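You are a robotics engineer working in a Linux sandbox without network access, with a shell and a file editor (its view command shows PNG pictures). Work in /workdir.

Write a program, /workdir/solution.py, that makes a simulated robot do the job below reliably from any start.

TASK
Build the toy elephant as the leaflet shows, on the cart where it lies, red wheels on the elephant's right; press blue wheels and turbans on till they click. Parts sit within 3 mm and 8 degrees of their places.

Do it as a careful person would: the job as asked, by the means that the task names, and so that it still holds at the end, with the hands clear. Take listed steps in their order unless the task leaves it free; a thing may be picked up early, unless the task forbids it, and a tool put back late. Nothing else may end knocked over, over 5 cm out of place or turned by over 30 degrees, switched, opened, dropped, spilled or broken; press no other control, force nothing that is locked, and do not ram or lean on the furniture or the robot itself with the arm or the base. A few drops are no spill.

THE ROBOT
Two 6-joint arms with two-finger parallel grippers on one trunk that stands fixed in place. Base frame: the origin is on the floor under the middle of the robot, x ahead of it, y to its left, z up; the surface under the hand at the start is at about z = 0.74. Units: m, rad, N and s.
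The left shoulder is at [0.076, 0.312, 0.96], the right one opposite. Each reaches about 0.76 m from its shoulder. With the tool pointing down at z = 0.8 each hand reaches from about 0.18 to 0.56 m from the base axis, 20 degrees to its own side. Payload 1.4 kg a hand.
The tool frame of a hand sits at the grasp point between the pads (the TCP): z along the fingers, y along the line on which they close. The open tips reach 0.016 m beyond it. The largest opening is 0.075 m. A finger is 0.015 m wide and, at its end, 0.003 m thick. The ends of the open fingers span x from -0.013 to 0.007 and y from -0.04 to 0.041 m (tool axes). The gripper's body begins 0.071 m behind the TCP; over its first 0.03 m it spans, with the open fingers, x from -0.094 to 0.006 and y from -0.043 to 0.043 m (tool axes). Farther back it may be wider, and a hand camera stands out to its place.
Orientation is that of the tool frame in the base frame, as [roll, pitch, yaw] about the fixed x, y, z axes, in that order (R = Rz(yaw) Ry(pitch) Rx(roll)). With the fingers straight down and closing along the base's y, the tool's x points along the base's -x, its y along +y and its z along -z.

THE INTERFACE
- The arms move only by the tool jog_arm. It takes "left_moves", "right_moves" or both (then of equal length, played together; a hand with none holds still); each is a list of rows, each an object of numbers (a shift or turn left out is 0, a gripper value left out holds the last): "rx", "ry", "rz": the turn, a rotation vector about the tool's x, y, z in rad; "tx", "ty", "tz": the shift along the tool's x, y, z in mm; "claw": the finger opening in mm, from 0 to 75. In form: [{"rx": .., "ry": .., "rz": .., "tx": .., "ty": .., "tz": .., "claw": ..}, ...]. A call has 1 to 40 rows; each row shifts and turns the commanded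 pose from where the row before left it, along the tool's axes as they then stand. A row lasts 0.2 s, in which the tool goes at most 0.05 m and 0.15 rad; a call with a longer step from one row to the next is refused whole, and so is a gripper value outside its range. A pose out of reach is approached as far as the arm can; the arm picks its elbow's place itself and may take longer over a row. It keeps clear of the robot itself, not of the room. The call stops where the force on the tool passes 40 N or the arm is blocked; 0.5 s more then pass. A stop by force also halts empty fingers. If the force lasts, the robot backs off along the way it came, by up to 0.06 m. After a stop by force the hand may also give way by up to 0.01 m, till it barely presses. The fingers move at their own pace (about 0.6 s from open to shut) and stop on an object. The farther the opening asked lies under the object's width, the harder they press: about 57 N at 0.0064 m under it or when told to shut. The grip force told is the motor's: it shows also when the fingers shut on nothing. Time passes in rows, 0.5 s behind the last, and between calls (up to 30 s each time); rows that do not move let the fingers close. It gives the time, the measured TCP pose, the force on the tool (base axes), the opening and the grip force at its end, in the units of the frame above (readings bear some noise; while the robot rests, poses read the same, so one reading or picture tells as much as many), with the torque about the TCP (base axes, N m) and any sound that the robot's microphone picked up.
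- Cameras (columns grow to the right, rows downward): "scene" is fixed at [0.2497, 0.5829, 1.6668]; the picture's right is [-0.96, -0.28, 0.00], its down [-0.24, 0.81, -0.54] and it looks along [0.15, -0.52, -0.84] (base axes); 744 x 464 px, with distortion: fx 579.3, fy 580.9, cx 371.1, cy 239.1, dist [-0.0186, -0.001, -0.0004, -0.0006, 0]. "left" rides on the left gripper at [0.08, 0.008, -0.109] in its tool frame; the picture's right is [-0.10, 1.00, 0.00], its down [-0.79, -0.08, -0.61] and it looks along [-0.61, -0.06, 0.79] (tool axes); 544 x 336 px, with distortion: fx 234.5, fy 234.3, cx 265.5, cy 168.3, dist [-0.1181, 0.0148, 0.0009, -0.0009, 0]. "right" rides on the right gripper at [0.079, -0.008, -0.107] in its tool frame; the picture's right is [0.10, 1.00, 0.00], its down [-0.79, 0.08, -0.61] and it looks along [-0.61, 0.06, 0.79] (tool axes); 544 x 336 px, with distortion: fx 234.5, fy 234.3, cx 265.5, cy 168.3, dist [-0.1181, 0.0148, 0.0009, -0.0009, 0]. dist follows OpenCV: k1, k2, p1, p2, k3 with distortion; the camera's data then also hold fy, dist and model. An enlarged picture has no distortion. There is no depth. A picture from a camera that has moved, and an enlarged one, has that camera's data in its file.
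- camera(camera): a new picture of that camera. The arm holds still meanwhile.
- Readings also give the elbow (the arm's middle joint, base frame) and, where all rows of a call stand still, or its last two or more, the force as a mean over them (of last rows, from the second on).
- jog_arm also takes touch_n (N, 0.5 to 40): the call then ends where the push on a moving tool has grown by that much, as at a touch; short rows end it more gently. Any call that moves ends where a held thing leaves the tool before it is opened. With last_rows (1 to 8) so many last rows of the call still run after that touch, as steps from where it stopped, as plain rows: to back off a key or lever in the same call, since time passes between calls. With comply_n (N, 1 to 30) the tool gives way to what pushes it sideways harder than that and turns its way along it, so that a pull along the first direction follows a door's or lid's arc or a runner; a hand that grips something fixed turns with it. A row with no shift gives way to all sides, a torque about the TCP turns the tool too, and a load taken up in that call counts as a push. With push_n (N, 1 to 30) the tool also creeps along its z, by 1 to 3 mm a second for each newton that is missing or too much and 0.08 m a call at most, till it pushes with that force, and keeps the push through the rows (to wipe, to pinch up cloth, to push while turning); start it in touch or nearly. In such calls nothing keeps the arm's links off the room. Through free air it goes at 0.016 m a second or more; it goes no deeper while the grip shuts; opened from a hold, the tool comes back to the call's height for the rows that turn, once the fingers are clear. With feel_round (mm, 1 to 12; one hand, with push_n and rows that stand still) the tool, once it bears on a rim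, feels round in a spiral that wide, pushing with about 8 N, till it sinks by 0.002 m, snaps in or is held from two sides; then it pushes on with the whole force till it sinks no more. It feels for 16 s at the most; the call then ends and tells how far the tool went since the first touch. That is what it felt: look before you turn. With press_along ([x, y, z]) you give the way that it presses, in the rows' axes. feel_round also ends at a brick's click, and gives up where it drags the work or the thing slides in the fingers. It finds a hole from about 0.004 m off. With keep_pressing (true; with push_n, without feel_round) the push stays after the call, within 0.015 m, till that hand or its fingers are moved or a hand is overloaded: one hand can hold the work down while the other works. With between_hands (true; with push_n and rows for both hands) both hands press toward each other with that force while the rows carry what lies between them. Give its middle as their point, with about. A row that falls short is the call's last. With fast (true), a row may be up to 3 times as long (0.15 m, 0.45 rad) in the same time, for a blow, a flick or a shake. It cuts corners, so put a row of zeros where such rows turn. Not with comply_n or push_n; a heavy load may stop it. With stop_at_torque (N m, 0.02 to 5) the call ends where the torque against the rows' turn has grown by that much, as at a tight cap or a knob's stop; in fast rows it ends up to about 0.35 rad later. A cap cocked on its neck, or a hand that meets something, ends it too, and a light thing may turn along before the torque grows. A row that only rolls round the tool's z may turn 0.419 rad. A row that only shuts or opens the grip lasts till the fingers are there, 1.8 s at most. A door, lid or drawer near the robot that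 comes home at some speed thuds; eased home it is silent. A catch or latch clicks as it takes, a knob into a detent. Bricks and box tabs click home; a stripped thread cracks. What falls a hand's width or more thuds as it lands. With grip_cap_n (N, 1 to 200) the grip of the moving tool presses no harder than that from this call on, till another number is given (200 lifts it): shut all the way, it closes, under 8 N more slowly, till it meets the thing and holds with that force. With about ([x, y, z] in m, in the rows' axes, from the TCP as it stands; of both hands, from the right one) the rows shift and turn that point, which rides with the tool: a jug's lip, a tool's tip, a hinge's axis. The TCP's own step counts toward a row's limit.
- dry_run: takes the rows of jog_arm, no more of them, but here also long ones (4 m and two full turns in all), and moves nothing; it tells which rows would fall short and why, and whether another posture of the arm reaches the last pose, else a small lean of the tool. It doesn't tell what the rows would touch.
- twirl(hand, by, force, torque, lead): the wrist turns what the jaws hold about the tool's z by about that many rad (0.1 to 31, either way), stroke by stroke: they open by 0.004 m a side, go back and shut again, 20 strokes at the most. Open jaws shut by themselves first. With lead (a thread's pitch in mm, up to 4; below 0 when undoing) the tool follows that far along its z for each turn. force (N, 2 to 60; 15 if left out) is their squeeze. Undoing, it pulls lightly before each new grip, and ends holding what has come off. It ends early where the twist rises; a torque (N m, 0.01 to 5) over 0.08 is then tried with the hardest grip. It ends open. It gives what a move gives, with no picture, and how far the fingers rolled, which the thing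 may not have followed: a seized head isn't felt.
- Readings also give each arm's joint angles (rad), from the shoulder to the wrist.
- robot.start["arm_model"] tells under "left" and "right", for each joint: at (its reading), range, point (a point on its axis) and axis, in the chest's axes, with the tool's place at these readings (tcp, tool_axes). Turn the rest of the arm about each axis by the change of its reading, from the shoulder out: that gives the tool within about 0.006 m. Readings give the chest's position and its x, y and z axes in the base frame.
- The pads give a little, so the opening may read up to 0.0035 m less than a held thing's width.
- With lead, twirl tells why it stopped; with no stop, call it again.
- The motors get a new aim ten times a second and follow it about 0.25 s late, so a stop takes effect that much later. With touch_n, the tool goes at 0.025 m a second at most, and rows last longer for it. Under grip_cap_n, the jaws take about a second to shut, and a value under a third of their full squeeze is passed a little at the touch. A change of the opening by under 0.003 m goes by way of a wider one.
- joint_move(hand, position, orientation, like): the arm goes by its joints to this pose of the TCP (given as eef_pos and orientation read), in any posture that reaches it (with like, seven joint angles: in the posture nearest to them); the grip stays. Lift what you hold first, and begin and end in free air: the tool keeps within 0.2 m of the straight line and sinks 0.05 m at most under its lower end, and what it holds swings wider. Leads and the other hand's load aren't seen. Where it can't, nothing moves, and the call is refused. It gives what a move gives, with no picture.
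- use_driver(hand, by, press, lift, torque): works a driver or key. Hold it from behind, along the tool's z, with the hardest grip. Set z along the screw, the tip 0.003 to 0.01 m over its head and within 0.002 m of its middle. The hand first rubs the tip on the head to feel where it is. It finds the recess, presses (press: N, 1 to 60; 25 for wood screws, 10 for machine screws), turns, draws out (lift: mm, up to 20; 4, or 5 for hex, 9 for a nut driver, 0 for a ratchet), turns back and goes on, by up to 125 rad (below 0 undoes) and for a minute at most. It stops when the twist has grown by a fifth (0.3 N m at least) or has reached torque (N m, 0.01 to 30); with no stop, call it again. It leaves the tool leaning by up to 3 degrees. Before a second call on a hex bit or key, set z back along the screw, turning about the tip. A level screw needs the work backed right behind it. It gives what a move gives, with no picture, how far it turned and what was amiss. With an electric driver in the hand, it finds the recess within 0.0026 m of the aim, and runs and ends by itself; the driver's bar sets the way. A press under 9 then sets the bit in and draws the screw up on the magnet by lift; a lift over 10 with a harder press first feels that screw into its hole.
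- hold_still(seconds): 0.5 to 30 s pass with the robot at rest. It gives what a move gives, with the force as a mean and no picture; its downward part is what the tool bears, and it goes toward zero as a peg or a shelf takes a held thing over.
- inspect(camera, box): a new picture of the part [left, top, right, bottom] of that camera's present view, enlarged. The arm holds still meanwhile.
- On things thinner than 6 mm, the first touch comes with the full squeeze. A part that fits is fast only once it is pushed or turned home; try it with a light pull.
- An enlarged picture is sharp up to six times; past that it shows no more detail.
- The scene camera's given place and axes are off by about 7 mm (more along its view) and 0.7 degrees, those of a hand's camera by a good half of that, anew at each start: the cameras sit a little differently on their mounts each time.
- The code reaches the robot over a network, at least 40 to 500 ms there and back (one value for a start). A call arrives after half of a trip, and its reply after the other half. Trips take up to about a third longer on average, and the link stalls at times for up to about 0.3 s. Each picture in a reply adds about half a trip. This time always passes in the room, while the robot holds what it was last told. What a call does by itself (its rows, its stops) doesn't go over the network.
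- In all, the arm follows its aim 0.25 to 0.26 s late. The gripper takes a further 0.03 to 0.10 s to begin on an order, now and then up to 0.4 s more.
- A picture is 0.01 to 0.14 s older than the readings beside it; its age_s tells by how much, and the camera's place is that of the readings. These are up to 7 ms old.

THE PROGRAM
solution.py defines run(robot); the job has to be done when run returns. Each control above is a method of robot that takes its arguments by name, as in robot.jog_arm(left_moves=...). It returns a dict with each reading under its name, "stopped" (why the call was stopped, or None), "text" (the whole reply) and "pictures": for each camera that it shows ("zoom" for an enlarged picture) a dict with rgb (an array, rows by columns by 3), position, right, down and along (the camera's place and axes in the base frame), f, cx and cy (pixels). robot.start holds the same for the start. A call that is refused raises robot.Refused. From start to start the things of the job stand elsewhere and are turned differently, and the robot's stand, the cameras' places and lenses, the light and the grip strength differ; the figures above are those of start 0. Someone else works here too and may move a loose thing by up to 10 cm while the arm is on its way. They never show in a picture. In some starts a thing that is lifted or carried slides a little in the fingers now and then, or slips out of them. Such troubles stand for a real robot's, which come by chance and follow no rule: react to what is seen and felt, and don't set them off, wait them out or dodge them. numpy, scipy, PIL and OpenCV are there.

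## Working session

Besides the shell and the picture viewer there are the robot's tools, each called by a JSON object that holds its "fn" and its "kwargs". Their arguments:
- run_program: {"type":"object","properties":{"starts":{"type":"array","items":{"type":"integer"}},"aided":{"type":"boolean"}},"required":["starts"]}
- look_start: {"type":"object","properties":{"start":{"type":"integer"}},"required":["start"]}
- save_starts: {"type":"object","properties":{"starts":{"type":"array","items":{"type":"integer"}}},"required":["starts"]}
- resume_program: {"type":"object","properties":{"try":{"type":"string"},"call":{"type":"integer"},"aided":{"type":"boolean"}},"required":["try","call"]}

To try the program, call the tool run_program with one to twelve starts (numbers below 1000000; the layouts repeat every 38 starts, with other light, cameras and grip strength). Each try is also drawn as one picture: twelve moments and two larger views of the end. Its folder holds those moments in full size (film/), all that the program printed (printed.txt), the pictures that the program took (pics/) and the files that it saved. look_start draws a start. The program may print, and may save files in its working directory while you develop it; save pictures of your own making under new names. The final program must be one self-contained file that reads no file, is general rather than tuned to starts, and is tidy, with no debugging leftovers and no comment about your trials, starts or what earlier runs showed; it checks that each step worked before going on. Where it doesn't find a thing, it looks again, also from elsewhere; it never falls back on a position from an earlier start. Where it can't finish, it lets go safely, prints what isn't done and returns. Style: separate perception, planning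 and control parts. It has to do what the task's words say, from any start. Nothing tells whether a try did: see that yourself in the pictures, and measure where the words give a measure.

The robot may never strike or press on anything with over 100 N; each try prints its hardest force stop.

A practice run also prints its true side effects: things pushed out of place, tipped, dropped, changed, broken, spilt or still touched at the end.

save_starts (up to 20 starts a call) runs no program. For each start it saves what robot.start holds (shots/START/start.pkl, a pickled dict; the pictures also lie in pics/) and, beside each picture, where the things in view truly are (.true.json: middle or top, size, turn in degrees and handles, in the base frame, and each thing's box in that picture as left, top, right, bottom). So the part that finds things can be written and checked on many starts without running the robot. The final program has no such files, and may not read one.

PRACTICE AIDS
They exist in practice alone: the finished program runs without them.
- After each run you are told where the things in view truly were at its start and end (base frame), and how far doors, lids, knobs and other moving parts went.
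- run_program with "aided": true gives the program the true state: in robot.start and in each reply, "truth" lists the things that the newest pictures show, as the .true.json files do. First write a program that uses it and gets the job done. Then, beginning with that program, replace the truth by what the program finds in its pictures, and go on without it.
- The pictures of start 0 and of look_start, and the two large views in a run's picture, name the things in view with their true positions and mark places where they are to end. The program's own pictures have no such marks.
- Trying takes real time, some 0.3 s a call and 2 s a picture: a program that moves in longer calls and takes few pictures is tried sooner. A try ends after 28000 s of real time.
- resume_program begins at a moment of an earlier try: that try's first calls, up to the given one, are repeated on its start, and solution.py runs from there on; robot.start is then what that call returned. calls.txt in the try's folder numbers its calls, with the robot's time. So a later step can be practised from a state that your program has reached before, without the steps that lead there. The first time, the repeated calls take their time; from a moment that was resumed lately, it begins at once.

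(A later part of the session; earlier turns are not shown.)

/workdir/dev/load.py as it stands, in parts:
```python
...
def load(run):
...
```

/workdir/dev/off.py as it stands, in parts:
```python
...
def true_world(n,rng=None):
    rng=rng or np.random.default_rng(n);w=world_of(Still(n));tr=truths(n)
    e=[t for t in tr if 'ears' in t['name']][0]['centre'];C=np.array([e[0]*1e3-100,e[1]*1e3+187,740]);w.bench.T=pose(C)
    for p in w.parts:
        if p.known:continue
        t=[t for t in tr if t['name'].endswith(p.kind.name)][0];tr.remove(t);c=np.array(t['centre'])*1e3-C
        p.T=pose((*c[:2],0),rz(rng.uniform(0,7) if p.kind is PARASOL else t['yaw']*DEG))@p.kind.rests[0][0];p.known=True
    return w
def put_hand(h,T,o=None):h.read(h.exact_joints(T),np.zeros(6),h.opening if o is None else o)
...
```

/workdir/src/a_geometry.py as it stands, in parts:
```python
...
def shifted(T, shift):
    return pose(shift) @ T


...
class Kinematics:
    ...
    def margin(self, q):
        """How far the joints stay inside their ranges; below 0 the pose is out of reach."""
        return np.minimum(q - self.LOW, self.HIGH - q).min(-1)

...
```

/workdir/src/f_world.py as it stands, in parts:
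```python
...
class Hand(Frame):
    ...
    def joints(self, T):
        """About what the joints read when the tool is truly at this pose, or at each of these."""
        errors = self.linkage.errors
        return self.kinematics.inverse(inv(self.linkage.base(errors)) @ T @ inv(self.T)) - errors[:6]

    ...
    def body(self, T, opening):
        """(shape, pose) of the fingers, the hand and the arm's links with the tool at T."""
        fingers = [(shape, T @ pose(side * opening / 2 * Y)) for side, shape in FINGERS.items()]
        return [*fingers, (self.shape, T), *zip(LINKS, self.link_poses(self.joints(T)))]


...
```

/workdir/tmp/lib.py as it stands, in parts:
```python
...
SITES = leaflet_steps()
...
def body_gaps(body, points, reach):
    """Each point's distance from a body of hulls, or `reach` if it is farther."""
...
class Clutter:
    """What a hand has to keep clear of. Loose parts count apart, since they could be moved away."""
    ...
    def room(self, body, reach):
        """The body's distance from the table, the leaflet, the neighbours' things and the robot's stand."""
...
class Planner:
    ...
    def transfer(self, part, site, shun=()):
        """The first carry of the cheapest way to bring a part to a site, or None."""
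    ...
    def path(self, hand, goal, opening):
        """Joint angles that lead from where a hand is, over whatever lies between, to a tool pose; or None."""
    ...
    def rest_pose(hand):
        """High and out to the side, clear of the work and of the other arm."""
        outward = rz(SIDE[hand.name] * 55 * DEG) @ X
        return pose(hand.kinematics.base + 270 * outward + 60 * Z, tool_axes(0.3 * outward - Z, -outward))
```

```bash
cd /workdir && cat src/g_plan.py; cat dev/off.py dev/t13.py dev/build.py dev/log.py dev/load.py dev/ed.py dev/mont.py
```

```text
# ======================================================================
# Planning: clearance, grips, regrasps, viewpoints and paths
# ======================================================================

JOINT_MARGIN = 0.05
REGRASP_COST, CLEARING_COST = 3.0, 5.0


def body_points(body):
    return np.vstack([apply(T, hull.samples) for shape, T in body for hull in shape])


def body_gaps(body, points, reach):
    """Each point's distance from a body of hulls, or `reach` if it is farther."""
    gaps = np.full(len(points), float(reach))
    hulls = [(hull, T) for shape, T in body for hull in shape]
    centres = np.array([T[:3, :3] @ hull.centre + T[:3, 3] for hull, T in hulls])
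    limits = (np.array([hull.radius for hull, _ in hulls]) + reach) ** 2 - dot(centres, centres)
    for (hull, T), near in zip(hulls, dot(points, points) - 2 * centres @ points.T < limits[:, None]):
        i = np.flatnonzero(near)
        if len(i):
            gaps[i] = np.minimum(gaps[i], hull.distance((points[i] - T[:3, 3]) @ T[:3, :3]) - hull.padding)
    return gaps


class Clutter:
    """What a hand has to keep clear of. Loose parts count apart, since they could be moved away."""

    def __init__(self, world, without=()):
        things = [thing for thing in world.things() if thing not in without]
        clouds = [apply(thing.pose, thing.points) for thing in things]
        self.things, self.points = things, np.vstack(clouds)
        self.owners = np.repeat(np.arange(len(things)), [len(cloud) for cloud in clouds])
        self.loose = np.array([world.lies_loose(thing) for thing in things])[self.owners]
        self.to_bench = inv(world.bench.pose)

    def room(self, body, reach):
        """The body's distance from the table, the leaflet, the neighbours' things and the robot's stand."""
        points = body_points(body)
        local = apply(self.to_bench, points)
        zones = [zone.distance(local).min() for zone in (LEAFLET, *NEIGHBOURS)]
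        lowest = min((hull.corners @ (self.to_bench @ T)[2, :3]).min() + (self.to_bench @ T)[2, 3] - hull.padding
                     for shape, T in body for hull in shape)
        return min(reach, lowest, TRUNK.distance(points).min(), *zones)

    def gap(self, body, reach):
        return min(self.room(body, reach), body_gaps(body, self.points, reach).min())

    def judge(self, body, only_loose=False):
        """The cost of the body's nearness to things, and the loose parts that are in its way."""
        gaps = body_gaps(body, self.points, 6)
        blocking = np.unique(self.owners[self.loose & (gaps < 1.5)])
        counted = ~np.isin(self.owners, blocking) & (self.loose | (not only_loose))
        least = min(gaps[counted].min(initial=6), 6 if only_loose else self.room(body, 6))
        return np.inf if least < 0.8 else 2 * (1 - least / 6) ** 2, {self.things[i] for i in blocking}


class Grip:
    """The tool's pose in a part's frame, with the width that the fingers close on."""

    def __init__(self, T, width, cost=0.0):
        self.T, self.width, self.cost = T, width, cost


@cache
def grips(kind):
    """All ways to hold a kind of part, short of those that follow from its symmetry."""
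    found = []
    for point, closing, width, cost in kind.pinches:
        on_axis = kind.round and not np.any(point[:2])
        for flip, angle, depth in product((1,) if on_axis else (1, -1), np.arange(0, 360, 10) * DEG, (7, 10.5, 13)):
            T = pose(point, pointing(flip * closing) @ rz(angle) @ rx(np.pi / 2)) @ pose(-depth * Z)
            body = [(shape, T @ pose(side * (width / 2 + 1) * Y)) for side, shape in FINGERS.items()]
            if body_gaps([*body, (PALM, T)], kind.points, 2).min() > 0.5:
                found.append(Grip(T, width, cost + ((depth - 7) / 7) ** 2))
    return found


def strain(hand, tools):
    """The cost of holding the tool at each of these poses: near a joint's limit, or leaning."""
    margin = hand.margin(tools)
    lean = np.arccos(np.clip(-tools[..., 2, 2], -1, 1))
    cost = 1.5 * np.clip(1 - margin / 0.3, 0, 1) ** 2 + 0.8 * lean ** 2 + tools[..., 2, 1] ** 2
    return np.where(margin < JOINT_MARGIN, np.inf, cost)


class Stance:
    """A hand at a part's place. `lead_in` leads from there to where the hand waits with the part, and
    `lead_out` to where it waits without it; the fingers are `opening` apart on the way."""

    def __init__(self, cost, hand=None, grip=None, tool=None, opening=0, lead_in=None, lead_out=None, blockers=()):
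        self.cost, self.hand, self.grip, self.tool, self.opening = cost, hand, grip, tool, opening
        self.lead_in, self.lead_out, self.blockers = lead_in, lead_out, blockers


class Place:
    """A pose at which a part may be taken or left; a site of the toy if `site` is given."""

    def __init__(self, kind, T, clutter, site=None):
        self.kind, self.T, self.clutter, self.site, self.stances = kind, T, clutter, site, {}
        self.lead_in = 25 * Z if site is None else -(site.depth + 12) * T[:3, :3] @ site.way

    def options(self, hand, held):
        """For each of these grips' poses and each of the part's symmetries: the tool's pose and its least cost."""
        tools = (self.T @ self.kind.symmetries) @ held[:, None]
        costs = np.full(tools.shape[:2], np.inf)
        heights = self.clutter.to_bench[2] @ tools
        above = (heights[..., :3] @ HAND_EXTREMES.T).min(-1) + heights[..., 3] > 0.8
        costs[above] = np.maximum(strain(hand, tools[above]), strain(hand, shifted(tools[above], self.lead_in)))
        return tools, costs

    def stance(self, hand, grip):
        if (hand, grip) in self.stances:
            return self.stances[hand, grip]
        (tools,), (costs,) = self.options(hand, grip.T[None])
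        best = Stance(np.inf)
        for i in np.argsort(costs):
            if costs[i] + 0.15 >= best.cost:
                break
            best = min(best, self.examine(hand, grip, tools[i], costs[i], best.cost), key=lambda stance: stance.cost)
        self.stances[hand, grip] = best
        return best

    def examine(self, hand, grip, tool, least, most=np.inf):
        """The best stance with the tool at this pose, if it can cost less than `most`."""
        best = Stance(np.inf)
        for spare, narrowness in ((18, 0), (10, 0.2), (5, 0.4)):
            opening = min(grip.width + spare, 75)
            nearness, blockers = self.clutter.judge(hand.body(tool, opening))
            cost = least + narrowness * (1 if self.site else 3) + nearness
            if cost + CLEARING_COST * len(blockers) >= min(most, best.cost):
                continue
            upward = unit(Z - tool[:3, 1] * tool[2, 1] - 0.01 * tool[:3, 2])
            for way in (upward, -tool[:3, 2]):
                lead_out = self.way_out(hand, tool, opening, way)
                if lead_out is None:
                    continue
                passed = [self.clutter.judge(hand.body(shifted(tool, share * lead), opening))
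                          for lead in (self.lead_in, lead_out) for share in (0.4, 1)]
                passed += self.swept
                crowd = blockers.union(*(others for _, others in passed))
                total = cost + max(0, max(c for c, _ in passed) - nearness) + CLEARING_COST * len(crowd)
                if total < best.cost:
                    best = Stance(total, hand, grip, tool, opening, self.lead_in, lead_out, crowd)
                if total < cost + 0.3:
                    break
        return best

    @cached_property
    def swept(self):
        """How near the part itself comes to loose things on its way in to a site."""
        shares = evenly(0, 1, 20 / norm(self.lead_in)) if self.site else ()
        return [self.clutter.judge([(self.kind.hulls, shifted(self.T, share * self.lead_in))], True) for share in shares]

    def way_out(self, hand, tool, opening, way):
        """The shift along this way that takes the open hand clear of the part, or None."""
        own = apply(self.T, self.kind.points)
        length = np.clip(((own - apply(tool, 16 * Z)) @ way).max() + 14, 25, 60)
        for _ in range(3):
            if hand.margin(shifted(tool, length * way)) > 0.02:
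                clear = all(body_gaps(hand.body(shifted(tool, d * way), opening)[:3], own, 2).min() > 1
                            for d in evenly(8, length, 15))
                return length * way if clear else None
            length -= 4
        return None


class Transfer:
    """The next carry of a part: how to take it, and how and where to leave it."""

    def __init__(self, part, cost, take, leave, place):
        self.part, self.cost, self.take, self.leave, self.place = part, cost, take, leave, place


class Planner:
    def __init__(self, world):
        self.world = world

    def spare_spots(self, part, clutter):
        """Free spots on the table: near the part, near either arm, and where both arms reach."""
        bench = self.world.bench.pose
        grid = np.array(list(product(*(np.arange(low, high + 1, 15) for low, high in SPARE_AREA.T), [0])), float)
        if not all(self.world.part_at(site) for site in SITES if site.kind is WHEEL):
            grid = grid[(np.abs(grid[:, 0]) > 135 + part.kind.radius) | (np.abs(grid[:, 1] - 20) > 125 + part.kind.radius)]
        spots = apply(bench, grid)
        room = cKDTree(clutter.points[::3, :2]).query(spots[:, :2])[0] - part.kind.radius
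        spots, cramped = spots[room > 10], np.clip(45 - room[room > 10], 0, None)
        away = [np.abs(np.linalg.norm(spots[:, :2] - hand.kinematics.base[:2], axis=1) - 340)
                for hand in self.world.hands.values()]
        near = np.linalg.norm(spots - part.centre, axis=1)
        aims = [*away, np.max(away, 0), np.max(away, 0) + 0.5 * near, np.min(away, 0) + near]
        return spots[sorted({int(np.argmin(aim + 4 * cramped)) for aim in aims})] if len(spots) else []

    def spare_places(self, part, clutter, rests):
        return [Place(part.kind, pose(spot, rz(yaw)) @ rest, clutter)
                for spot in self.spare_spots(part, clutter) for rest, period in rests
                for yaw in np.arange(0, period - 0.01, 30 * DEG)]

    def transfer(self, part, site, shun=()):
        """The first carry of the cheapest way to bring a part to a site, or None."""
        kind, clutter = part.kind, Clutter(self.world, [part])
        ends = [Place(kind, part.pose, clutter), Place(kind, self.world.goal(site), clutter, site)]
        racks = [Place(kind, self.world.bench.pose @ T, clutter) for T in self.world.free_racks(kind)]
        best = self.cheapest(part, ends, shun)
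        for rests, bearable in ((kind.rests[:1], 3 + REGRASP_COST), (kind.rests, 30)):
            if best is None or best.cost > bearable:
                best = self.cheapest(part, ends + racks + self.spare_places(part, clutter, rests), shun) or best
        return best

    def clearing(self, part):
        """A carry that takes a part out of the way, or None."""
        clutter = Clutter(self.world, [part])
        spares = [place for place in self.spare_places(part, clutter, part.kind.rests)
                  if norm(apply(place.T, part.kind.centre) - part.centre) > 60
                  and place.T[2, :3] @ part.pose[2, :3] > 0.9]
        return self.cheapest(part, [Place(part.kind, part.pose, clutter), *spares], (), len(spares)) if spares else None

    def cheapest(self, part, places, shun, goals=1):
        """A lazy shortest path of carries from the first place to one of the next `goals` places."""
        hands, ways = list(self.world.hands.values()), grips(part.kind)
        holds = list(product(hands, ways))
        held = np.array([grip.T for grip in ways])
        costs = np.array([np.concatenate([place.options(hand, held)[1].min(1) for hand in hands]) for place in places])
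        tolls = np.array([REGRASP_COST + grip.cost + sum(
            hand is stance.hand and norm(gap(grip.T, stance.grip.T) * [1, 1, 1, 30, 30, 30]) < 12 for stance in shun)
            for hand, grip in holds])
        for _ in range(400):
            chain, total = self.shortest(costs, tolls, goals)
            if chain is None:
                return None
            stances = [places[place].stance(*holds[hold]) for place, hold in chain]
            rise = sum(stance.cost - costs[link] for stance, link in zip(stances, chain))
            if rise < 0.25:
                return Transfer(part, total + rise - REGRASP_COST, stances[0], stances[1], places[chain[1][0]])
            for stance, link in zip(stances, chain):
                costs[link] = stance.cost
        return None

    @staticmethod
    def shortest(costs, tolls, goals):
        """The (place, hold) pairs along the cheapest chain of up to four carries, and its cost."""
        reached, chains = np.r_[0, np.full(len(costs) - 1, np.inf)], {0: []}
        fresh = np.array([0])
        for _ in range(4):
            taking = reached[fresh, None] + costs[fresh]
            leaving = taking.min(0) + tolls + costs
            sources, holds, totals = fresh[taking.argmin(0)], leaving.argmin(1), leaving.min(1)
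            fresh = np.flatnonzero(totals < reached)
            chains.update({i: chains[sources[holds[i]]] + [(sources[holds[i]], holds[i]), (i, holds[i])] for i in fresh})
            reached = np.minimum(reached, totals)
            if not len(fresh) or reached[1:1 + goals].min() < reached[fresh].min() + REGRASP_COST:
                break
        goal = 1 + int(reached[1:1 + goals].argmin())
        return chains.get(goal), reached[goal]

    def backing(self, hand, axle):
        """A stance with the shut fingertips against the middle of an axle's red wheel, or None."""
        clutter, T, best = Clutter(self.world, [axle]), axle.pose, Stance(np.inf)
        fingers = np.vstack([hull.corners for shape in FINGERS.values() for hull in shape[:1]])
        touches = []
        for slant, roll in product(np.array([20, 30, 45]) * DEG, np.arange(0, 360, 15) * DEG):
            R = ry(np.pi / 2 - slant) @ rz(roll)
            corners = fingers @ R.T
            if fingers[corners[:, 2].argmax(), 2] > 13:
                touches.append(pose(-corners[corners[:, 2] > corners[:, 2].max() - 0.3].mean(0), R))
        tools = ((T @ AXLE.symmetries) @ np.array(touches)[:, None]).reshape(-1, 4, 4)
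        costs = strain(hand, tools) + 3 * np.abs(tools[:, :3, 0] @ T[:3, 2])
        lead = -10 * T[:3, 2]
        for i in np.argsort(costs)[:150]:
            if costs[i] < best.cost:
                verdicts = [clutter.judge(hand.body(shifted(tools[i], shift), 0)) for shift in (-lead, lead)]
                blockers = verdicts[0][1] | verdicts[1][1]
                cost = costs[i] + verdicts[0][0] + verdicts[1][0] + CLEARING_COST * len(blockers)
                if cost < best.cost:
                    best = Stance(cost, hand, Grip(inv(T) @ tools[i], 0), tools[i], 0, lead, lead, blockers)
        return best if best.hand else None

    def viewpoint(self, hand, point, elevation, distance, across=None, skip=0):
        """A tool pose from which the hand's camera sees a point, if possible at right angles to `across`."""
        world, mount = self.world, inv(hand.camera.T)
        tools, costs = [], []
        for azimuth, raised, farther, roll, nod in product(np.arange(0, 360, 20) * DEG, (0, 15, -15), (0, 60),
                                                           np.arange(0, 360, 45) * DEG, (0, 22, -22)):
            out = rz(azimuth) @ ry(-(elevation + raised) * DEG) @ X
            tools.append(pose(point + (distance + farther) * out, tool_axes(-out, Z + 0.01 * X) @ rz(roll) @ rx(nod * DEG)))
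            costs.append(abs(raised) / 30 + farther / 150 + abs(nod) / 100 + (0 if across is None else 3 * (out @ across) ** 2))
        tools = np.array(tools) @ mount
        costs = np.array(costs) + 0.3 * strain(hand, tools)
        clutter, other = Clutter(world, [hand.held]), world.other(hand)
        rival = body_points(other.body(other.pose, other.opening))
        screens = [(frame.shape, frame.pose) for frame in (*world.things(), world.leaflet, other, *other.fingers, *other.links)]
        passed = []
        for i in np.argsort(costs)[:np.isfinite(costs).sum()][:300]:
            eye, body = tools[i] @ hand.camera.T, hand.body(tools[i], hand.opening)
            sight = point - eye[:3, 3]
            if any(unit(sight) @ earlier > 0.85 for earlier in passed):
                continue
            if clutter.gap(body, 25) < 25 or body_gaps(body, rival, 60).min() < 60:
                continue
            if Stage(None, eye, screens).depths(unit(sight)[None])[0] > norm(sight) - 18:
                if len(passed) == skip:
                    return tools[i]
                passed.append(unit(sight))
        return None

    def path(self, hand, goal, opening):
        """Joint angles that lead from where a hand is, over whatever lies between, to a tool pose; or None."""
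        clutter, kinematics = Clutter(self.world, [hand.held]), hand.kinematics
        ends = [hand.joints(hand.pose), hand.joints(goal)]
        count = int(max(np.abs(ends[1] - ends[0]).max() / 0.15, norm(gap(goal, hand.pose)[:3]) / 20)) + 2
        line = [hand.tool_at(q) for q in np.linspace(*ends, count)]

        def joints(T, height):
            return kinematics.limited(hand.joints(shifted(T, (height - T[2, 3]) * Z)), 0.02)

        def clearance(q):
            return clutter.gap(self.laden(hand, hand.tool_at(q), opening), 22)

        heights = []
        spare = np.minimum(clearance(ends[0]) - 0.5 + 10 * np.arange(count), clearance(ends[1]) - 0.5 + 10 * np.arange(count)[::-1])
        for T, need in zip(line, np.minimum(spare, 20)):
            height = next((h for h in T[2, 3] + np.arange(0, 330, 15) if clearance(joints(T, h)) >= need), None)
            if height is None:
                return None
            heights.append(height)
        heights = np.maximum.reduce([heights, heights[1:] + heights[-1:], heights[:1] + heights[:-1]])
        heights = np.minimum(np.maximum.accumulate(heights), np.maximum.accumulate(heights[::-1])[::-1])
        steps = [(line[0], h) for h in evenly(line[0][2, 3], heights[0], 25)] + list(zip(line, heights))
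        steps += [(line[-1], h) for h in evenly(heights[-1], line[-1][2, 3], 20)[:-1]]
        return [joints(T, height) for T, height in steps] + [hand.exact_joints(goal)]

    @staticmethod
    def laden(hand, T, opening):
        """The hand's body with what it holds."""
        return hand.body(T, opening) + ([(hand.held.kind.hulls, T @ hand.held.T)] if hand.held else [])

    def nears_other(self, hand, tools, opening, least):
        other = self.world.other(hand)
        rival = body_points(self.laden(other, other.pose, other.opening))
        return any(body_gaps(self.laden(hand, T, opening), rival, least).min() < least for T in tools)

    @staticmethod
    def rest_pose(hand):
        """High and out to the side, clear of the work and of the other arm."""
        outward = rz(SIDE[hand.name] * 55 * DEG) @ X
        return pose(hand.kinematics.base + 270 * outward + 60 * Z, tool_axes(0.3 * outward - Z, -outward))
import os;os.environ['OPENBLAS_NUM_THREADS']='1'
import sys,json,pickle,time,glob;sys.path[:0]=['/workdir/dev']
from load import *
import build
open('/workdir/tmp/lib.py','w').write(build.source())
exec(compile(build.source(),'/workdir/tmp/lib.py','exec'),globals())
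from mont import mont
np.set_printoptions(precision=2,suppress=True,linewidth=200)
KINDS={k.name:k for k in (CART,AXLE,WHEEL,ELEPHANT,EARS,SADDLE,SEAT,RIDER,GUARD,TURBAN,PARASOL)}
def save(f,im):cv2.imwrite(f,im[...,::-1])
def truths(n):
    T={}
    for f in glob.glob(f'/workdir/shots/{n}/pics/*.true.json'):
        for t in json.load(open(f))['things']:
            if 'centre' in t:T[t['name'],tuple(t['centre'])]=t
    return list(T.values())
def overlay(pic,views,sc=1):
    im=cv2.resize(np.clip(pic.rgb,0,255).astype(np.uint8),None,fx=sc,fy=sc,interpolation=cv2.INTER_CUBIC)
    for f,o,J in views:
        if o.picture is not pic:continue
        w=getattr(o,'weights',np.zeros(len(o.pixels)))
        for u,k in zip(o.pixels,w):
            cv2.circle(im,tuple(int(v) for v in np.round(((u+.5)*sc-.5)*16)),14,(0,255,0) if k>.5 else (255,0,255),-1,cv2.LINE_AA,4)
    return im
class Still:
    """fake robot: start pictures only; zooms are resampled crops"""
    def __init__(s,n):s.start=pickle.load(open(f'/workdir/shots/{n}/start.pkl','rb'));s.n=0
    def camera(s,camera):return s.start
    def inspect(s,camera,box):
        s.n+=1;p=s.start['pictures'][camera];k=min(2.5,p['rgb'].shape[1]/(box[2]-box[0]))
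        im=cv2.resize(np.asarray(p['rgb'])[box[1]:box[3],box[0]:box[2]],None,fx=k,fy=k,interpolation=cv2.INTER_CUBIC)
        return {'pictures':{'zoom':dict(p,rgb=im,f=p['f']*k,fy=p['fy']*k,cx=(p['cx']-box[0])*k,cy=(p['cy']-box[1])*k)}}
def world_of(r):
    w=World(r)
    for n,h in w.hands.items():h.read(h.kinematics.inverse(tool_reading(r.start,n)),np.zeros(6),75)
    return w
def true_world(n,rng=None):
    rng=rng or np.random.default_rng(n);w=world_of(Still(n));tr=truths(n)
    e=[t for t in tr if 'ears' in t['name']][0]['centre'];C=np.array([e[0]*1e3-100,e[1]*1e3+187,740]);w.bench.T=pose(C)
    for p in w.parts:
        if p.known:continue
        t=[t for t in tr if t['name'].endswith(p.kind.name)][0];tr.remove(t);c=np.array(t['centre'])*1e3-C
        p.T=pose((*c[:2],0),rz(rng.uniform(0,7) if p.kind is PARASOL else t['yaw']*DEG))@p.kind.rests[0][0];p.known=True
    return w
def put_hand(h,T,o=None):h.read(h.exact_joints(T),np.zeros(6),h.opening if o is None else o)
def lean(T):return np.arccos(-T[2,2])/DEG*(1 if T[2,0]<0 else -1)
from off import *
for n in map(int,sys.argv[1:]):
    w=true_world(n);pl=Planner(w);out=[];t00=time.time()
    for h in w.hands.values():put_hand(h,pl.rest_pose(h))
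    for site in SITES:
        for it in range(5):
            t0=time.time()
            ts=[pl.transfer(p,site) for p in w.parts if p.kind is site.kind and p.site is None];ts=[t for t in ts if t]
            if not ts:
                out.append(f'**FAIL {site.name}**');p=[p for p in w.parts if p.kind is site.kind and p.site is None][0];p.put(site.T,ON_TABLE,w.part_at(site.base));p.site=site;break
            t=min(ts,key=lambda t:t.cost);tag='';bl=[*t.take.blockers,*t.leave.blockers]
            if site.kind is WHEEL:
                b=pl.backing(w.other(t.take.hand),w.part_at(site.base))
                if b is None:tag='**NOBACK**'
                else:bl+=b.blockers
            if bl:
                t=pl.clearing(bl[0]);tag+='clear-'
                if t is None:out.append('**NOCLEAR**');bl[0].T=shifted(bl[0].T,(0,100,0));continue
            p=t.part;h=t.take.hand;put_hand(h,pl.rest_pose(h))
            a=pl.path(h,shifted(t.take.tool,t.take.lead_out),t.take.opening);put_hand(h,t.take.tool,t.take.grip.width);p.hand_to(h,ON_TABLE);h.held=p
            put_hand(h,shifted(t.take.tool,t.take.lead_in));b=pl.path(h,shifted(t.leave.tool,t.leave.lead_in),h.opening);put_hand(h,t.leave.tool);h.held=None
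            p.hand_to(w.part_at(site.base) if t.place.site else w.bench,ON_TABLE);p.site=t.place.site
            put_hand(h,shifted(t.leave.tool,t.leave.lead_out));c=pl.path(h,pl.rest_pose(h),t.leave.opening)
            out.append(f"{tag}{p.kind.name[:3]}:{h.name[0]}{t.cost:.1f}({lean(t.take.tool):.0f},{lean(t.leave.tool):.0f}){'' if p.site else '>'}"+''.join(f'**NOPATH{k}**' for k,v in enumerate((a,b,c)) if v is None)+(f'[{time.time()-t0:.0f}s]' if time.time()-t0>5 else ''))
            if p.site:break
    print(n,w.bench.T[:2,3],f'{time.time()-t00:.0f}s',*out,flush=True)
import glob,os,sys
W='/workdir/'
def source(upto='z'):
    return ''.join(open(f).read() for f in sorted(glob.glob(W+'src/[a-z]_*.py')) if os.path.basename(f)[0]<=upto)
if __name__=='__main__':
    s=source()
    if 'final' not in sys.argv:
        s+='\n'+open(W+'dev/log.py').read()+open(W+'dev/hooks.py').read()
        for f in sys.argv[1:]:s+='\n'+(open(f).read() if os.path.exists(f) else f)+'\n'
    open(W+'solution.py','w').write(s);compile(s,'solution.py','exec')
import pickle as _pk
class Logged:
    def __init__(s,robot):
        s._r=robot;s.start=robot.start;s.Refused=robot.Refused
        s._f=open('log.pkl','wb');s._w('start',{},robot.start)
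    def _w(s,n,kw,r):
        d=dict(r)
        d['pictures']={k:{a:b for a,b in v.items() if a!='rgb'} for k,v in r.get('pictures',{}).items()}
        _pk.dump((n,kw,d),s._f);s._f.flush()
    def __getattr__(s,n):
        f=getattr(s._r,n)
        def g(**kw):
            r=f(**kw);s._w(n,kw,r);return r
        return g
import pickle,glob,os,numpy as np,cv2
def load(run):
    d=run if os.path.isdir(run) else '/workdir/runs/'+run
    L=[];f=open(d+'/log.pkl','rb')
    while True:
        try:L.append(pickle.load(f))
        except Exception:break
    files=sorted([p for p in glob.glob(d+'/pics/*.png') if not os.path.basename(p).startswith('000_')],key=lambda p:int(os.path.basename(p).split('_')[0]))
    P=[];last=L[0][2];i=0
    for c,(n,kw,r) in enumerate(L):
        if 't' in r:last=r
        if n in('camera','inspect'):
            p=dict(list(r['pictures'].values())[0]);p.update(file=files[i] if i<len(files) else None,camera=kw['camera'],zoom=n=='inspect',read=last,call=c,truth=r.get('truth'));i+=1;P.append(p)
    return L,P
def rgb(p):return cv2.imread(p['file'])[...,::-1].copy()
def sub(f,a,b,n=1):
    import glob
    f=glob.glob('/workdir/src/'+f+'_*.py')[0] if len(f)==1 else f
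    s=open(f).read();assert s.count(a)>=1,('missing',f,a);assert n==0 or s.count(a)==n,('count',s.count(a),a);open(f,'w').write(s.replace(a,b))
def between(f,a,b,new):
    import glob
    f=glob.glob('/workdir/src/'+f+'_*.py')[0] if len(f)==1 else f
    s=open(f).read();i=s.index(a);j=s.index(b,i+1) if b else len(s);open(f,'w').write(s[:i]+new+s[j:])
import sys,numpy as np
from PIL import Image,ImageDraw
def mont(files,out,cols=2,scale=1.0,label=True):
    ims=[Image.open(f).convert('RGB') if isinstance(f,str) else Image.fromarray(f) for f in files]
    ims=[i.resize((int(i.width*scale),int(i.height*scale)),Image.LANCZOS) for i in ims]
    w=max(i.width for i in ims);h=max(i.height for i in ims)
    rows=(len(ims)+cols-1)//cols
    M=Image.new('RGB',(w*cols,h*rows))
    for k,i in enumerate(ims):
        if label and isinstance(files[k],str):
            d=ImageDraw.Draw(i); t='/'.join(files[k].split('/')[-3:]).replace('pics/','').replace('.png',''); d.rectangle([0,0,6*len(t)+2,11],fill=0); d.text((1,0),t,fill=(255,255,0))
        M.paste(i,((k%cols)*w,(k//cols)*h))
    M.save(out)
if __name__=='__main__':
    mont(sys.argv[4:],sys.argv[1],int(sys.argv[2]),float(sys.argv[3]))
```

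View /workdir/start0/pics/000_scene.png

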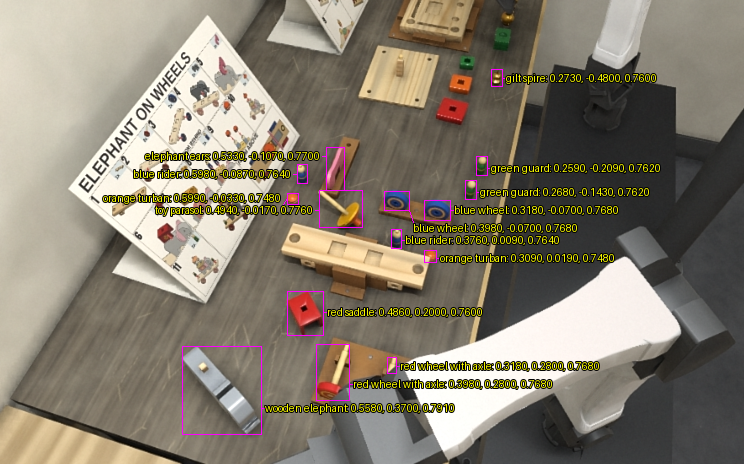

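View /workdir/tmp/leaflet.png

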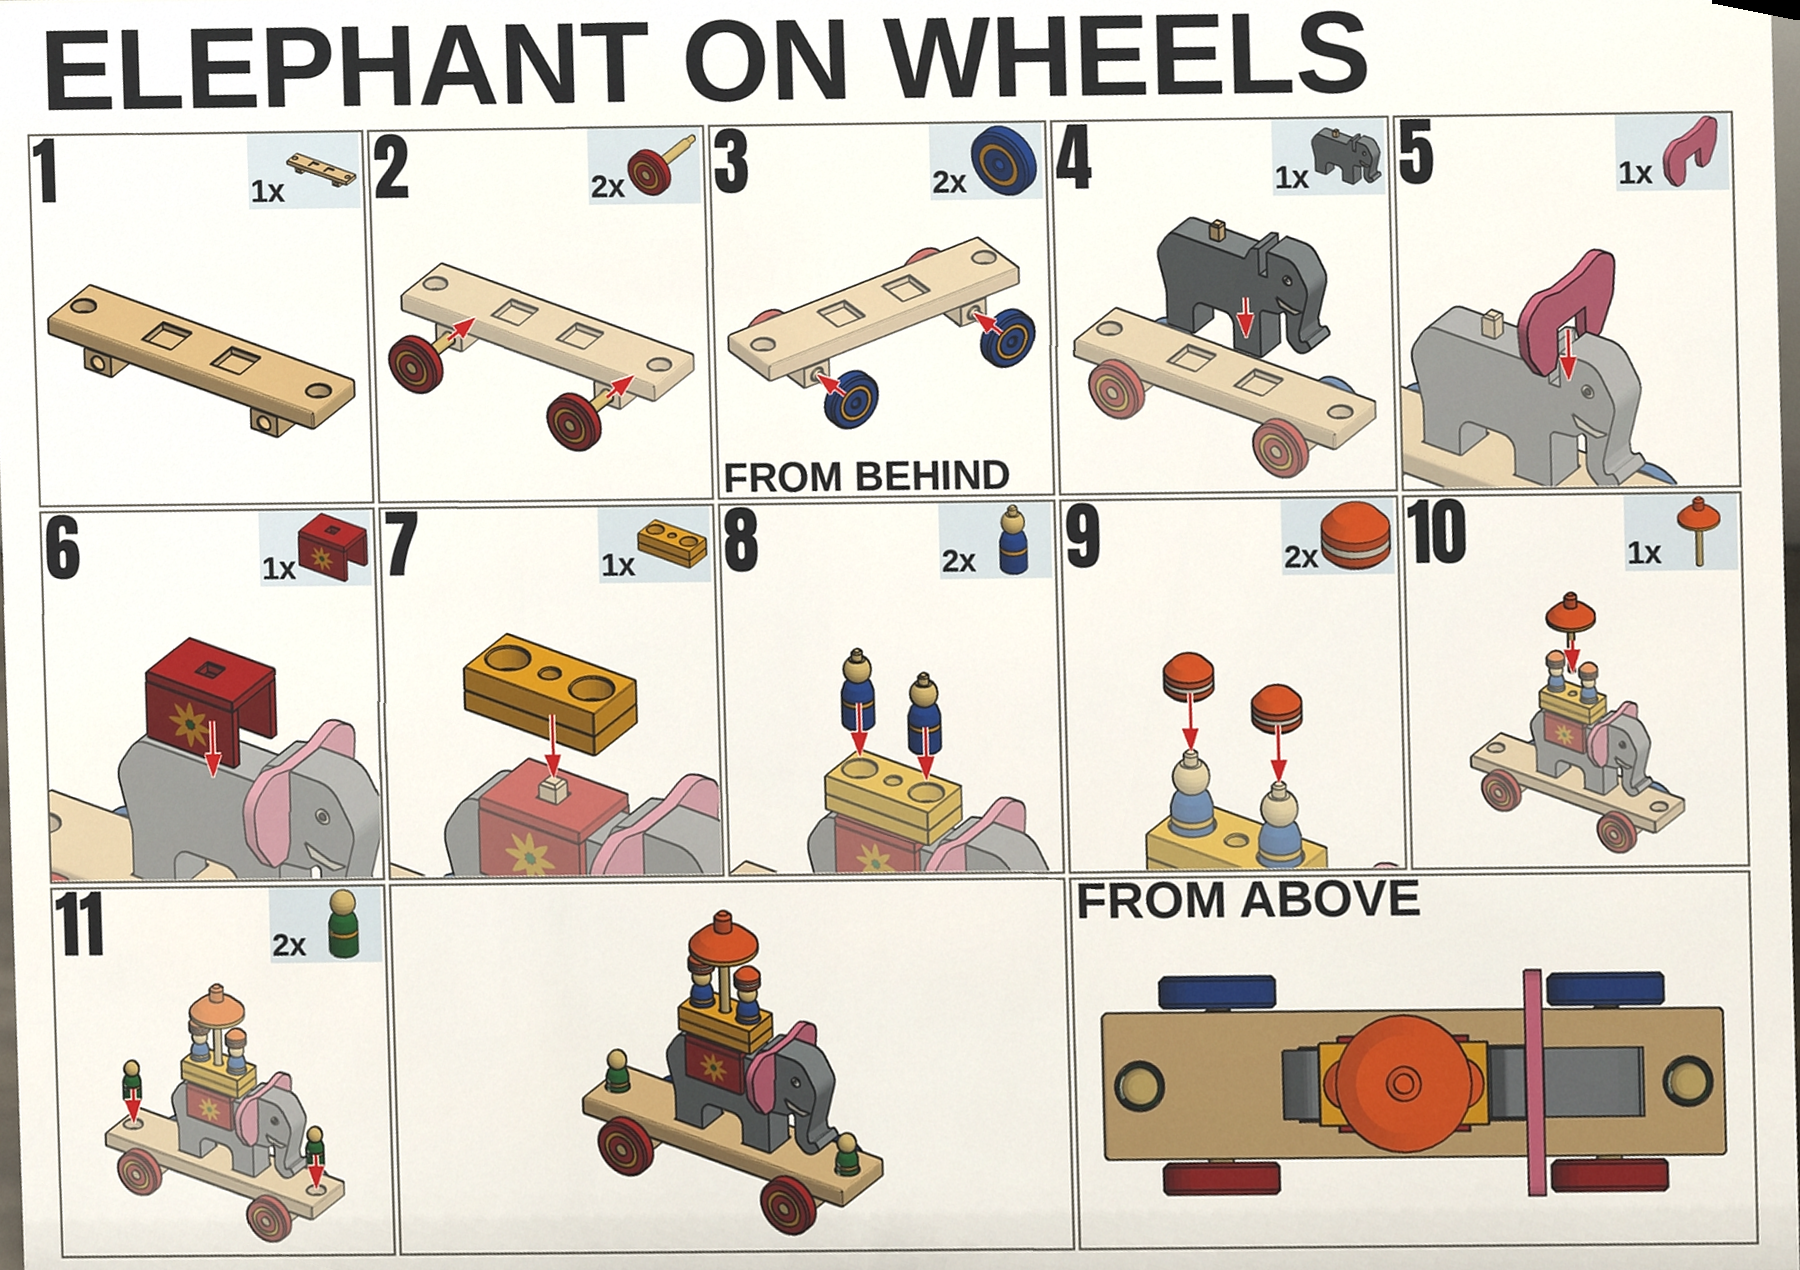

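```bash
cd /workdir && ls runs; tail -60 solution.py; cat dev/t10.py; python - <<'E'
import sys;sys.path[:0]=['dev']
from load import *
import glob
r=sorted(glob.glob('runs/012*'))[0]
L,P=load(r)
print(L[3][2]['text'])
print(L[0][2]['truth'][:3])
E
```

```text
002_start0
003_start0
004_start6
005_start0
006_start0
006_start12
006_start2
006_start6
007_start13
007_start15
007_start19
007_start3
008_start11
008_start15
008_start19
009_start0
009_start3
010_start3
011_start3
012_start3
        c = (r * r + h * h - self.UPPER ** 2 - self.FORE ** 2) / (2 * self.UPPER * self.FORE)
        bend = np.arccos(np.clip(c, -1, 1))
        q1 = np.arctan2(r, h) - np.arctan2(self.FORE * np.sin(bend), self.UPPER + self.FORE * np.cos(bend))
        q2 = bend + self.FORE_BEND
        q = np.array([-s * yaw, q1, q2, wrap(pitch - q1 - q2 + np.pi / 2), np.pi / 2 + s * swing, -s * roll])
        return q, min((q - self.LOW).min(), (self.HIGH - q).min(), 2 * (0.99 - c))
import pickle as _pk
class Logged:
    def __init__(s,robot):
        s._r=robot;s.start=robot.start;s.Refused=robot.Refused
        s._f=open('log.pkl','wb');s._w('start',{},robot.start)
    def _w(s,n,kw,r):
        d=dict(r)
        d['pictures']={k:{a:b for a,b in v.items() if a!='rgb'} for k,v in r.get('pictures',{}).items()}
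        _pk.dump((n,kw,d),s._f);s._f.flush()
    def __getattr__(s,n):
        f=getattr(s._r,n)
        def g(**kw):
            r=f(**kw);s._w(n,kw,r);return r
        return g
class SArm:
    def __init__(s,robot,hand):
        s.r=robot;s.h=hand;s.k=Kinematics(hand);s.note(robot.start);s.cmd=s.T.copy()
    def note(s,r):
        s.T=pose(np.array(r[s.h+'_eef_pos'])*1e3,Rotation.from_euler('xyz',r[s.h+'_orientation']).as_matrix());s.last=r
    def rows(s,path,claw=None):
        out=[]
        for P in path:
            D=inv(s.cmd)@P;v=rotvec(D[:3,:3])
            row=dict(zip(['tx','ty','tz','rx','ry','rz'],map(float,np.r_[D[:3,3],v])))
            if claw is not None:row['claw']=claw
            out.append(row);s.cmd=P
        return out
    def go(s,T,claw=None,step=40,**k):
        g=gap(T,s.cmd);n=int(max(norm(g[:3])/step,norm(g[3:])/0.14))+1
        path=[nudged(s.cmd,g*(i+1)/n) for i in range(n)]+[T]
        r=s.r.jog_arm(**{s.h+'_moves':s.rows(path,claw)},**k);s.note(r)
        if r['stopped']:print('STOP',r['stopped']);s.cmd=s.T.copy()
        return r
def box_for(c,p,rad):
    d=np.array(p)/1e3-c['position'];z=d@c['along'];x=d@c['right']/z;y=d@c['down']/z
    r2=x*x+y*y;k=1+c['dist'][0]*r2+c['dist'][1]*r2*r2
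    u=c['cx']+c['f']*x*k;v=c['cy']+c['f']*y*k;R=c['f']*rad/1e3/z
    H,W=c['rgb'].shape[:2]
    if z<0 or not(5<u<W-5 and 5<v<H-5):return None
    return [int(max(0,u-R)),int(max(0,v-R)),int(min(W,u+R)),int(min(H,v+R))]
def run(robot):
    robot=Logged(robot)
    a=SArm(robot,'left');k=a.k
    T0=pose([480,330,900],ry(-.4)@tool_axes(-Z,-X));a.go(T0,claw=0)
    out=[]
    def st(T,n=1,z=0,**kw):
        g=gap(T,a.cmd)
        r=robot.jog_arm(left_moves=a.rows([nudged(a.cmd,g*(i+1)/n) for i in range(n)])+[{}]*z,**kw);a.note(r);out.append((T,a.T,r['left_contact_force'],r['left_torque'],r['t']))
    T=T0;d=np.array([1,1,-1.])
    for step,n,z in ((.02,1,0),(.5,1,0),(.5,1,4),(.5,5,0),(-.5,5,4),(-2,8,0),(-.15,1,0)):
        for i in range(16):T=shifted(T,d*step);st(T,n,z)
    for i in range(8):
        r=robot.hold_still(seconds=1);a.note(r);out.append((T,a.T,r['left_contact_force'],r['left_torque'],r['t']))
    import pickle;pickle.dump(out,open('out.pkl','wb'))
from t4 import *
def prep2(f,h):
    D=pickle.load(open(f,'rb'));L,_=load(f.split('ba_')[1][:-4]);k=Kinematics(h);cmd=readpose(L[0][2],h);qc=k.inverse(cmd)[0];d=np.zeros(6);dd={}
    for n,kw,r in L[1:]:
        if n!='jog_arm':continue
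        for row in kw.get(h+'_moves',[]):
            cmd=cmd@pose([round(row.get(a,0),1) for a in('tx','ty','tz')],rot([row.get(a,0) for a in('rx','ry','rz')]));q=k.inverse(cmd)[0];d=np.clip(d+(q-qc)/EPS,-1,1);qc=q
        if np.abs(k.inverse(readpose(r,h))[0]-qc).max()>.05:break
        dd[r['t']]=d
    R=[]
    for s in D['st']:
        if s['h']!=h or s['read']['t'] not in dd:continue
        T=readpose(s['read'],h);q=k.inverse(T)[0]
        R.append(dict(T=T,q=q,g=gravity(k,q),d=dd[s['read']['t']],true=s['T']@D['M'][h],W=np.diag([2.5]*3+[1/.002]*3)))
    return R[1:],k
EPS=.008
D={(f[10:-4],h):prep2(f,h) for f in sorted(glob.glob('../tmp/ba_00[68]*.pkl')) for h in HANDS}
SG['mount']=[.7,.7,1,.004,.004,.004]
b=['off','mount','flex','bt','dir']
for kinds in [b,b+['br'],b+['gs'],b+['scale'],b+['len'],b+['br','gs'],b+['br','gs','scale','len']]:
    E=[];Ps=[]
    for (s,h),(R,k) in D.items():
        if len(R)<20:continue
        p,e,x2=fitm(R,k,h,kinds);E.append(e);Ps.append(p)
    print(kinds,1.48*np.median(np.abs(np.vstack(E)),0)*[1,1,1,57.3,57.3,57.3],np.sqrt((np.vstack(E)**2).mean(0))*[1,1,1,57.3,57.3,57.3],len(E))
    if len(kinds)>6:
        for n in kinds:
            v=np.array([p[n] for p in Ps])/(1 if n in('bt','len','mount') else DEG);print('    ',n,v.mean(0),v.std(0))
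t: 4.6
left_eef_pos: [0.4771, 0.3297, 0.9]
left_orientation: [3.14, 0.388, -3.136]
left_contact_force: [-1.4, -0.1, -1.1]
left_mean force: [-1.89, -0.79, -0.25]
left_torque: [0.01, 0.04, 0.0]
left_gripper_width: 0.0
left_gripper_force: 43.0
left_joint angles: [-0.075, 0.405, 0.0, 1.66, 0.689, 1.546, -0.065]
left_elbow: [0.184, 0.3089, 1.2031]
right_eef_pos: [0.2857, -0.1723, 0.9927]
right_orientation: [3.136, 0.0, -3.141]
right_contact_force: [-0.1, 0.0, -1.2]
right_mean force: [0.04, -0.01, 0.05]
right_torque: [0.02, 0.01, -0.01]
right_gripper_width: 0.075
right_gripper_force: 0.0
right_joint angles: [0.44, 0.099, 0.0, 1.67, 1.37, 1.567, 0.44]
right_elbow: [0.1021, -0.2801, 1.223]
left joints allow a turn about the tool's z of: [1.92, -2.094]
chest position: [0.0, -0.0003, 0.9601]
chest axes: [[1.0, 0.0, 0.0], [0.0, 1.0, 0.0], [0.0, 0.0, 1.0]]
[{'name': 'red wheel with axle', 'centre': [0.318, 0.28, 0.768], 'size': [0.047, 0.047, 0.089], 'yaw': -69.0, 'tilt': 90, 'foot_top_z': [0.744, 0.791]}, {'name': 'red wheel with axle', 'centre': [0.398, 0.28, 0.768], 'size': [0.047, 0.047, 0.089], 'yaw': -69.0, 'tilt': 90, 'foot_top_z': [0.744, 0.791]}, {'name': 'wooden elephant', 'centre': [0.579, 0.307, 0.791], 'size': [0.147, 0.028, 0.102], 'yaw': 36.0, 'tilt': 0, 'foot_top_z': [0.74, 0.842]}]
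```

```bash
cd /workdir/dev && cat > t14.py <<'E'
from off import *
w=true_world(0);pl=Planner(w)
for h in w.hands.values():
    T=pl.rest_pose(h);print(T,h.joints(T),h.margin(T))
    c=Clutter(w)
    for T in (h.pose,T):
        b=h.body(T,75)
        print([round(c.room([x],100),1) for x in b],[round(body_gaps([x],c.points,100).min(),1) for x in b])
    p=pl.path(h,pl.rest_pose(h),75);print(None if p is None else np.array(p))
    put_hand(h,pl.rest_pose(h))
for site in SITES[:6]:
    p=[p for p in w.parts if p.kind is site.kind][0]
    t0=time.time();t=pl.transfer(p,site);print(site.name,time.time()-t0,t.cost,t.take.cost,t.leave.cost,t.take.blockers,t.leave.blockers)
    h=t.take.hand;g=shifted(t.take.tool,t.take.lead_out);b=h.body(g,t.take.opening);c=Clutter(w)
    print([round(c.room([x],100),1) for x in b],[round(body_gaps([x],c.points,100).min(),1) for x in b])
    print(pl.path(h,g,t.take.opening) is None)
E
python t14.py
```

```text
[[  -0.55   -0.82    0.16  214.87]
 [  -0.78    0.57    0.24  521.17]
 [  -0.29    0.     -0.96 1020.  ]
 [   0.      0.      0.      1.  ]] [-0.95 -0.09  1.75  1.19  1.59  0.01] 0.34045100604035894
[100, 100, 100, np.float64(27.6), 100, 100] [np.float64(100.0), np.float64(100.0), np.float64(100.0), np.float64(100.0), np.float64(100.0), np.float64(100.0)]
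[100, 100, 100, np.float64(26.5), 100, 100] [np.float64(100.0), np.float64(100.0), np.float64(100.0), np.float64(100.0), np.float64(100.0), np.float64(100.0)]
[[-0.65  0.08  1.71  1.35  1.58 -0.65]
 [-0.65  0.08  1.69  1.37  1.58 -0.65]
 [-0.65  0.08  1.69  1.37  1.58 -0.65]
 [-0.71  0.05  1.69  1.34  1.58 -0.52]
 [-0.77  0.02  1.7   1.31  1.58 -0.39]
 [-0.83 -0.02  1.71  1.28  1.58 -0.25]
 [-0.89 -0.05  1.71  1.25  1.58 -0.12]
 [-0.95 -0.09  1.75  1.19  1.59  0.01]
 [-0.95 -0.09  1.75  1.19  1.59  0.01]]
[[  -0.55    0.82    0.16  214.87]
 [   0.78    0.57   -0.24 -521.17]
 [  -0.29    0.     -0.96 1020.  ]
 [   0.      0.      0.      1.  ]] [-0.95 -0.09  1.75  1.19  1.59  0.01] 0.34045100604035894
[100, 100, 100, np.float64(27.4), 100, 100] [np.float64(100.0), np.float64(100.0), np.float64(100.0), np.float64(100.0), np.float64(100.0), np.float64(100.0)]
[100, 100, 100, np.float64(26.5), 100, 100] [np.float64(100.0), np.float64(100.0), np.float64(100.0), np.float64(100.0), np.float64(100.0), np.float64(100.0)]
[[-0.5   0.08  1.7   1.36  1.58 -0.5 ]
 [-0.5   0.08  1.68  1.38  1.58 -0.5 ]
 [-0.5   0.08  1.68  1.38  1.58 -0.5 ]
 [-0.59  0.05  1.69  1.34  1.58 -0.4 ]
 [-0.68  0.02  1.7   1.31  1.58 -0.3 ]
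 [-0.77 -0.02  1.71  1.28  1.58 -0.2 ]
 [-0.86 -0.05  1.71  1.25  1.58 -0.09]
 [-0.95 -0.09  1.75  1.19  1.59  0.01]
 [-0.95 -0.09  1.75  1.19  1.59  0.01]]
front axle 15.328290700912476 3.276722946371086 0.02500954651065817 0.7517133998604282 set() set()
[np.float64(64.2), np.float64(64.2), np.float64(98.0), np.float64(20.4), 100, 100] [np.float64(18.8), np.float64(18.8), np.float64(90.2), np.float64(100.0), np.float64(100.0), np.float64(100.0)]
False
rear axle 17.259605407714844 7.827624350263131 0.02500954651065817 5.302614803752473 set() {<off.Part object at 0x7f72e414a250>}
[np.float64(64.2), np.float64(64.2), np.float64(98.0), np.float64(20.4), 100, 100] [np.float64(18.8), np.float64(18.8), np.float64(90.2), np.float64(100.0), np.float64(100.0), np.float64(100.0)]
False
front blue wheel 23.89680790901184 5.680596432430466 3.749399456654644e-33 5.280596432430467 set() {<off.Part object at 0x7f72e44e72f0>}
[np.float64(65.3), np.float64(65.3), 100, np.float64(8.7), 100, 100] [np.float64(18.8), np.float64(18.8), np.float64(91.0), np.float64(100.0), np.float64(100.0), np.float64(100.0)]
True
rear blue wheel 38.46463990211487 6.1097356922040795 3.749399456654644e-33 6.009735692204079 set() {<off.Part object at 0x7f72e44aecf0>}
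[np.float64(65.3), np.float64(65.3), 100, np.float64(8.7), 100, 100] [np.float64(18.8), np.float64(18.8), np.float64(91.0), np.float64(100.0), np.float64(100.0), np.float64(100.0)]
True
elephant 0.5551426410675049 0.19495514866349328 0.09747757433174668 0.09747757433174668 set() set()
[100, 100, 100, np.float64(9.2), 100, 100] [np.float64(18.5), np.float64(18.4), np.float64(69.3), np.float64(100.0), np.float64(100.0), np.float64(100.0)]
True
ears 0.3022143840789795 0.19495514866349328 0.09747757433174668 0.09747757433174668 set() set()
[np.float64(70.1), np.float64(70.1), np.float64(95.2), np.float64(8.9), 100, 100] [np.float64(12.3), np.float64(12.3), np.float64(88.8), np.float64(100.0), np.float64(100.0), np.float64(100.0)]
True
```

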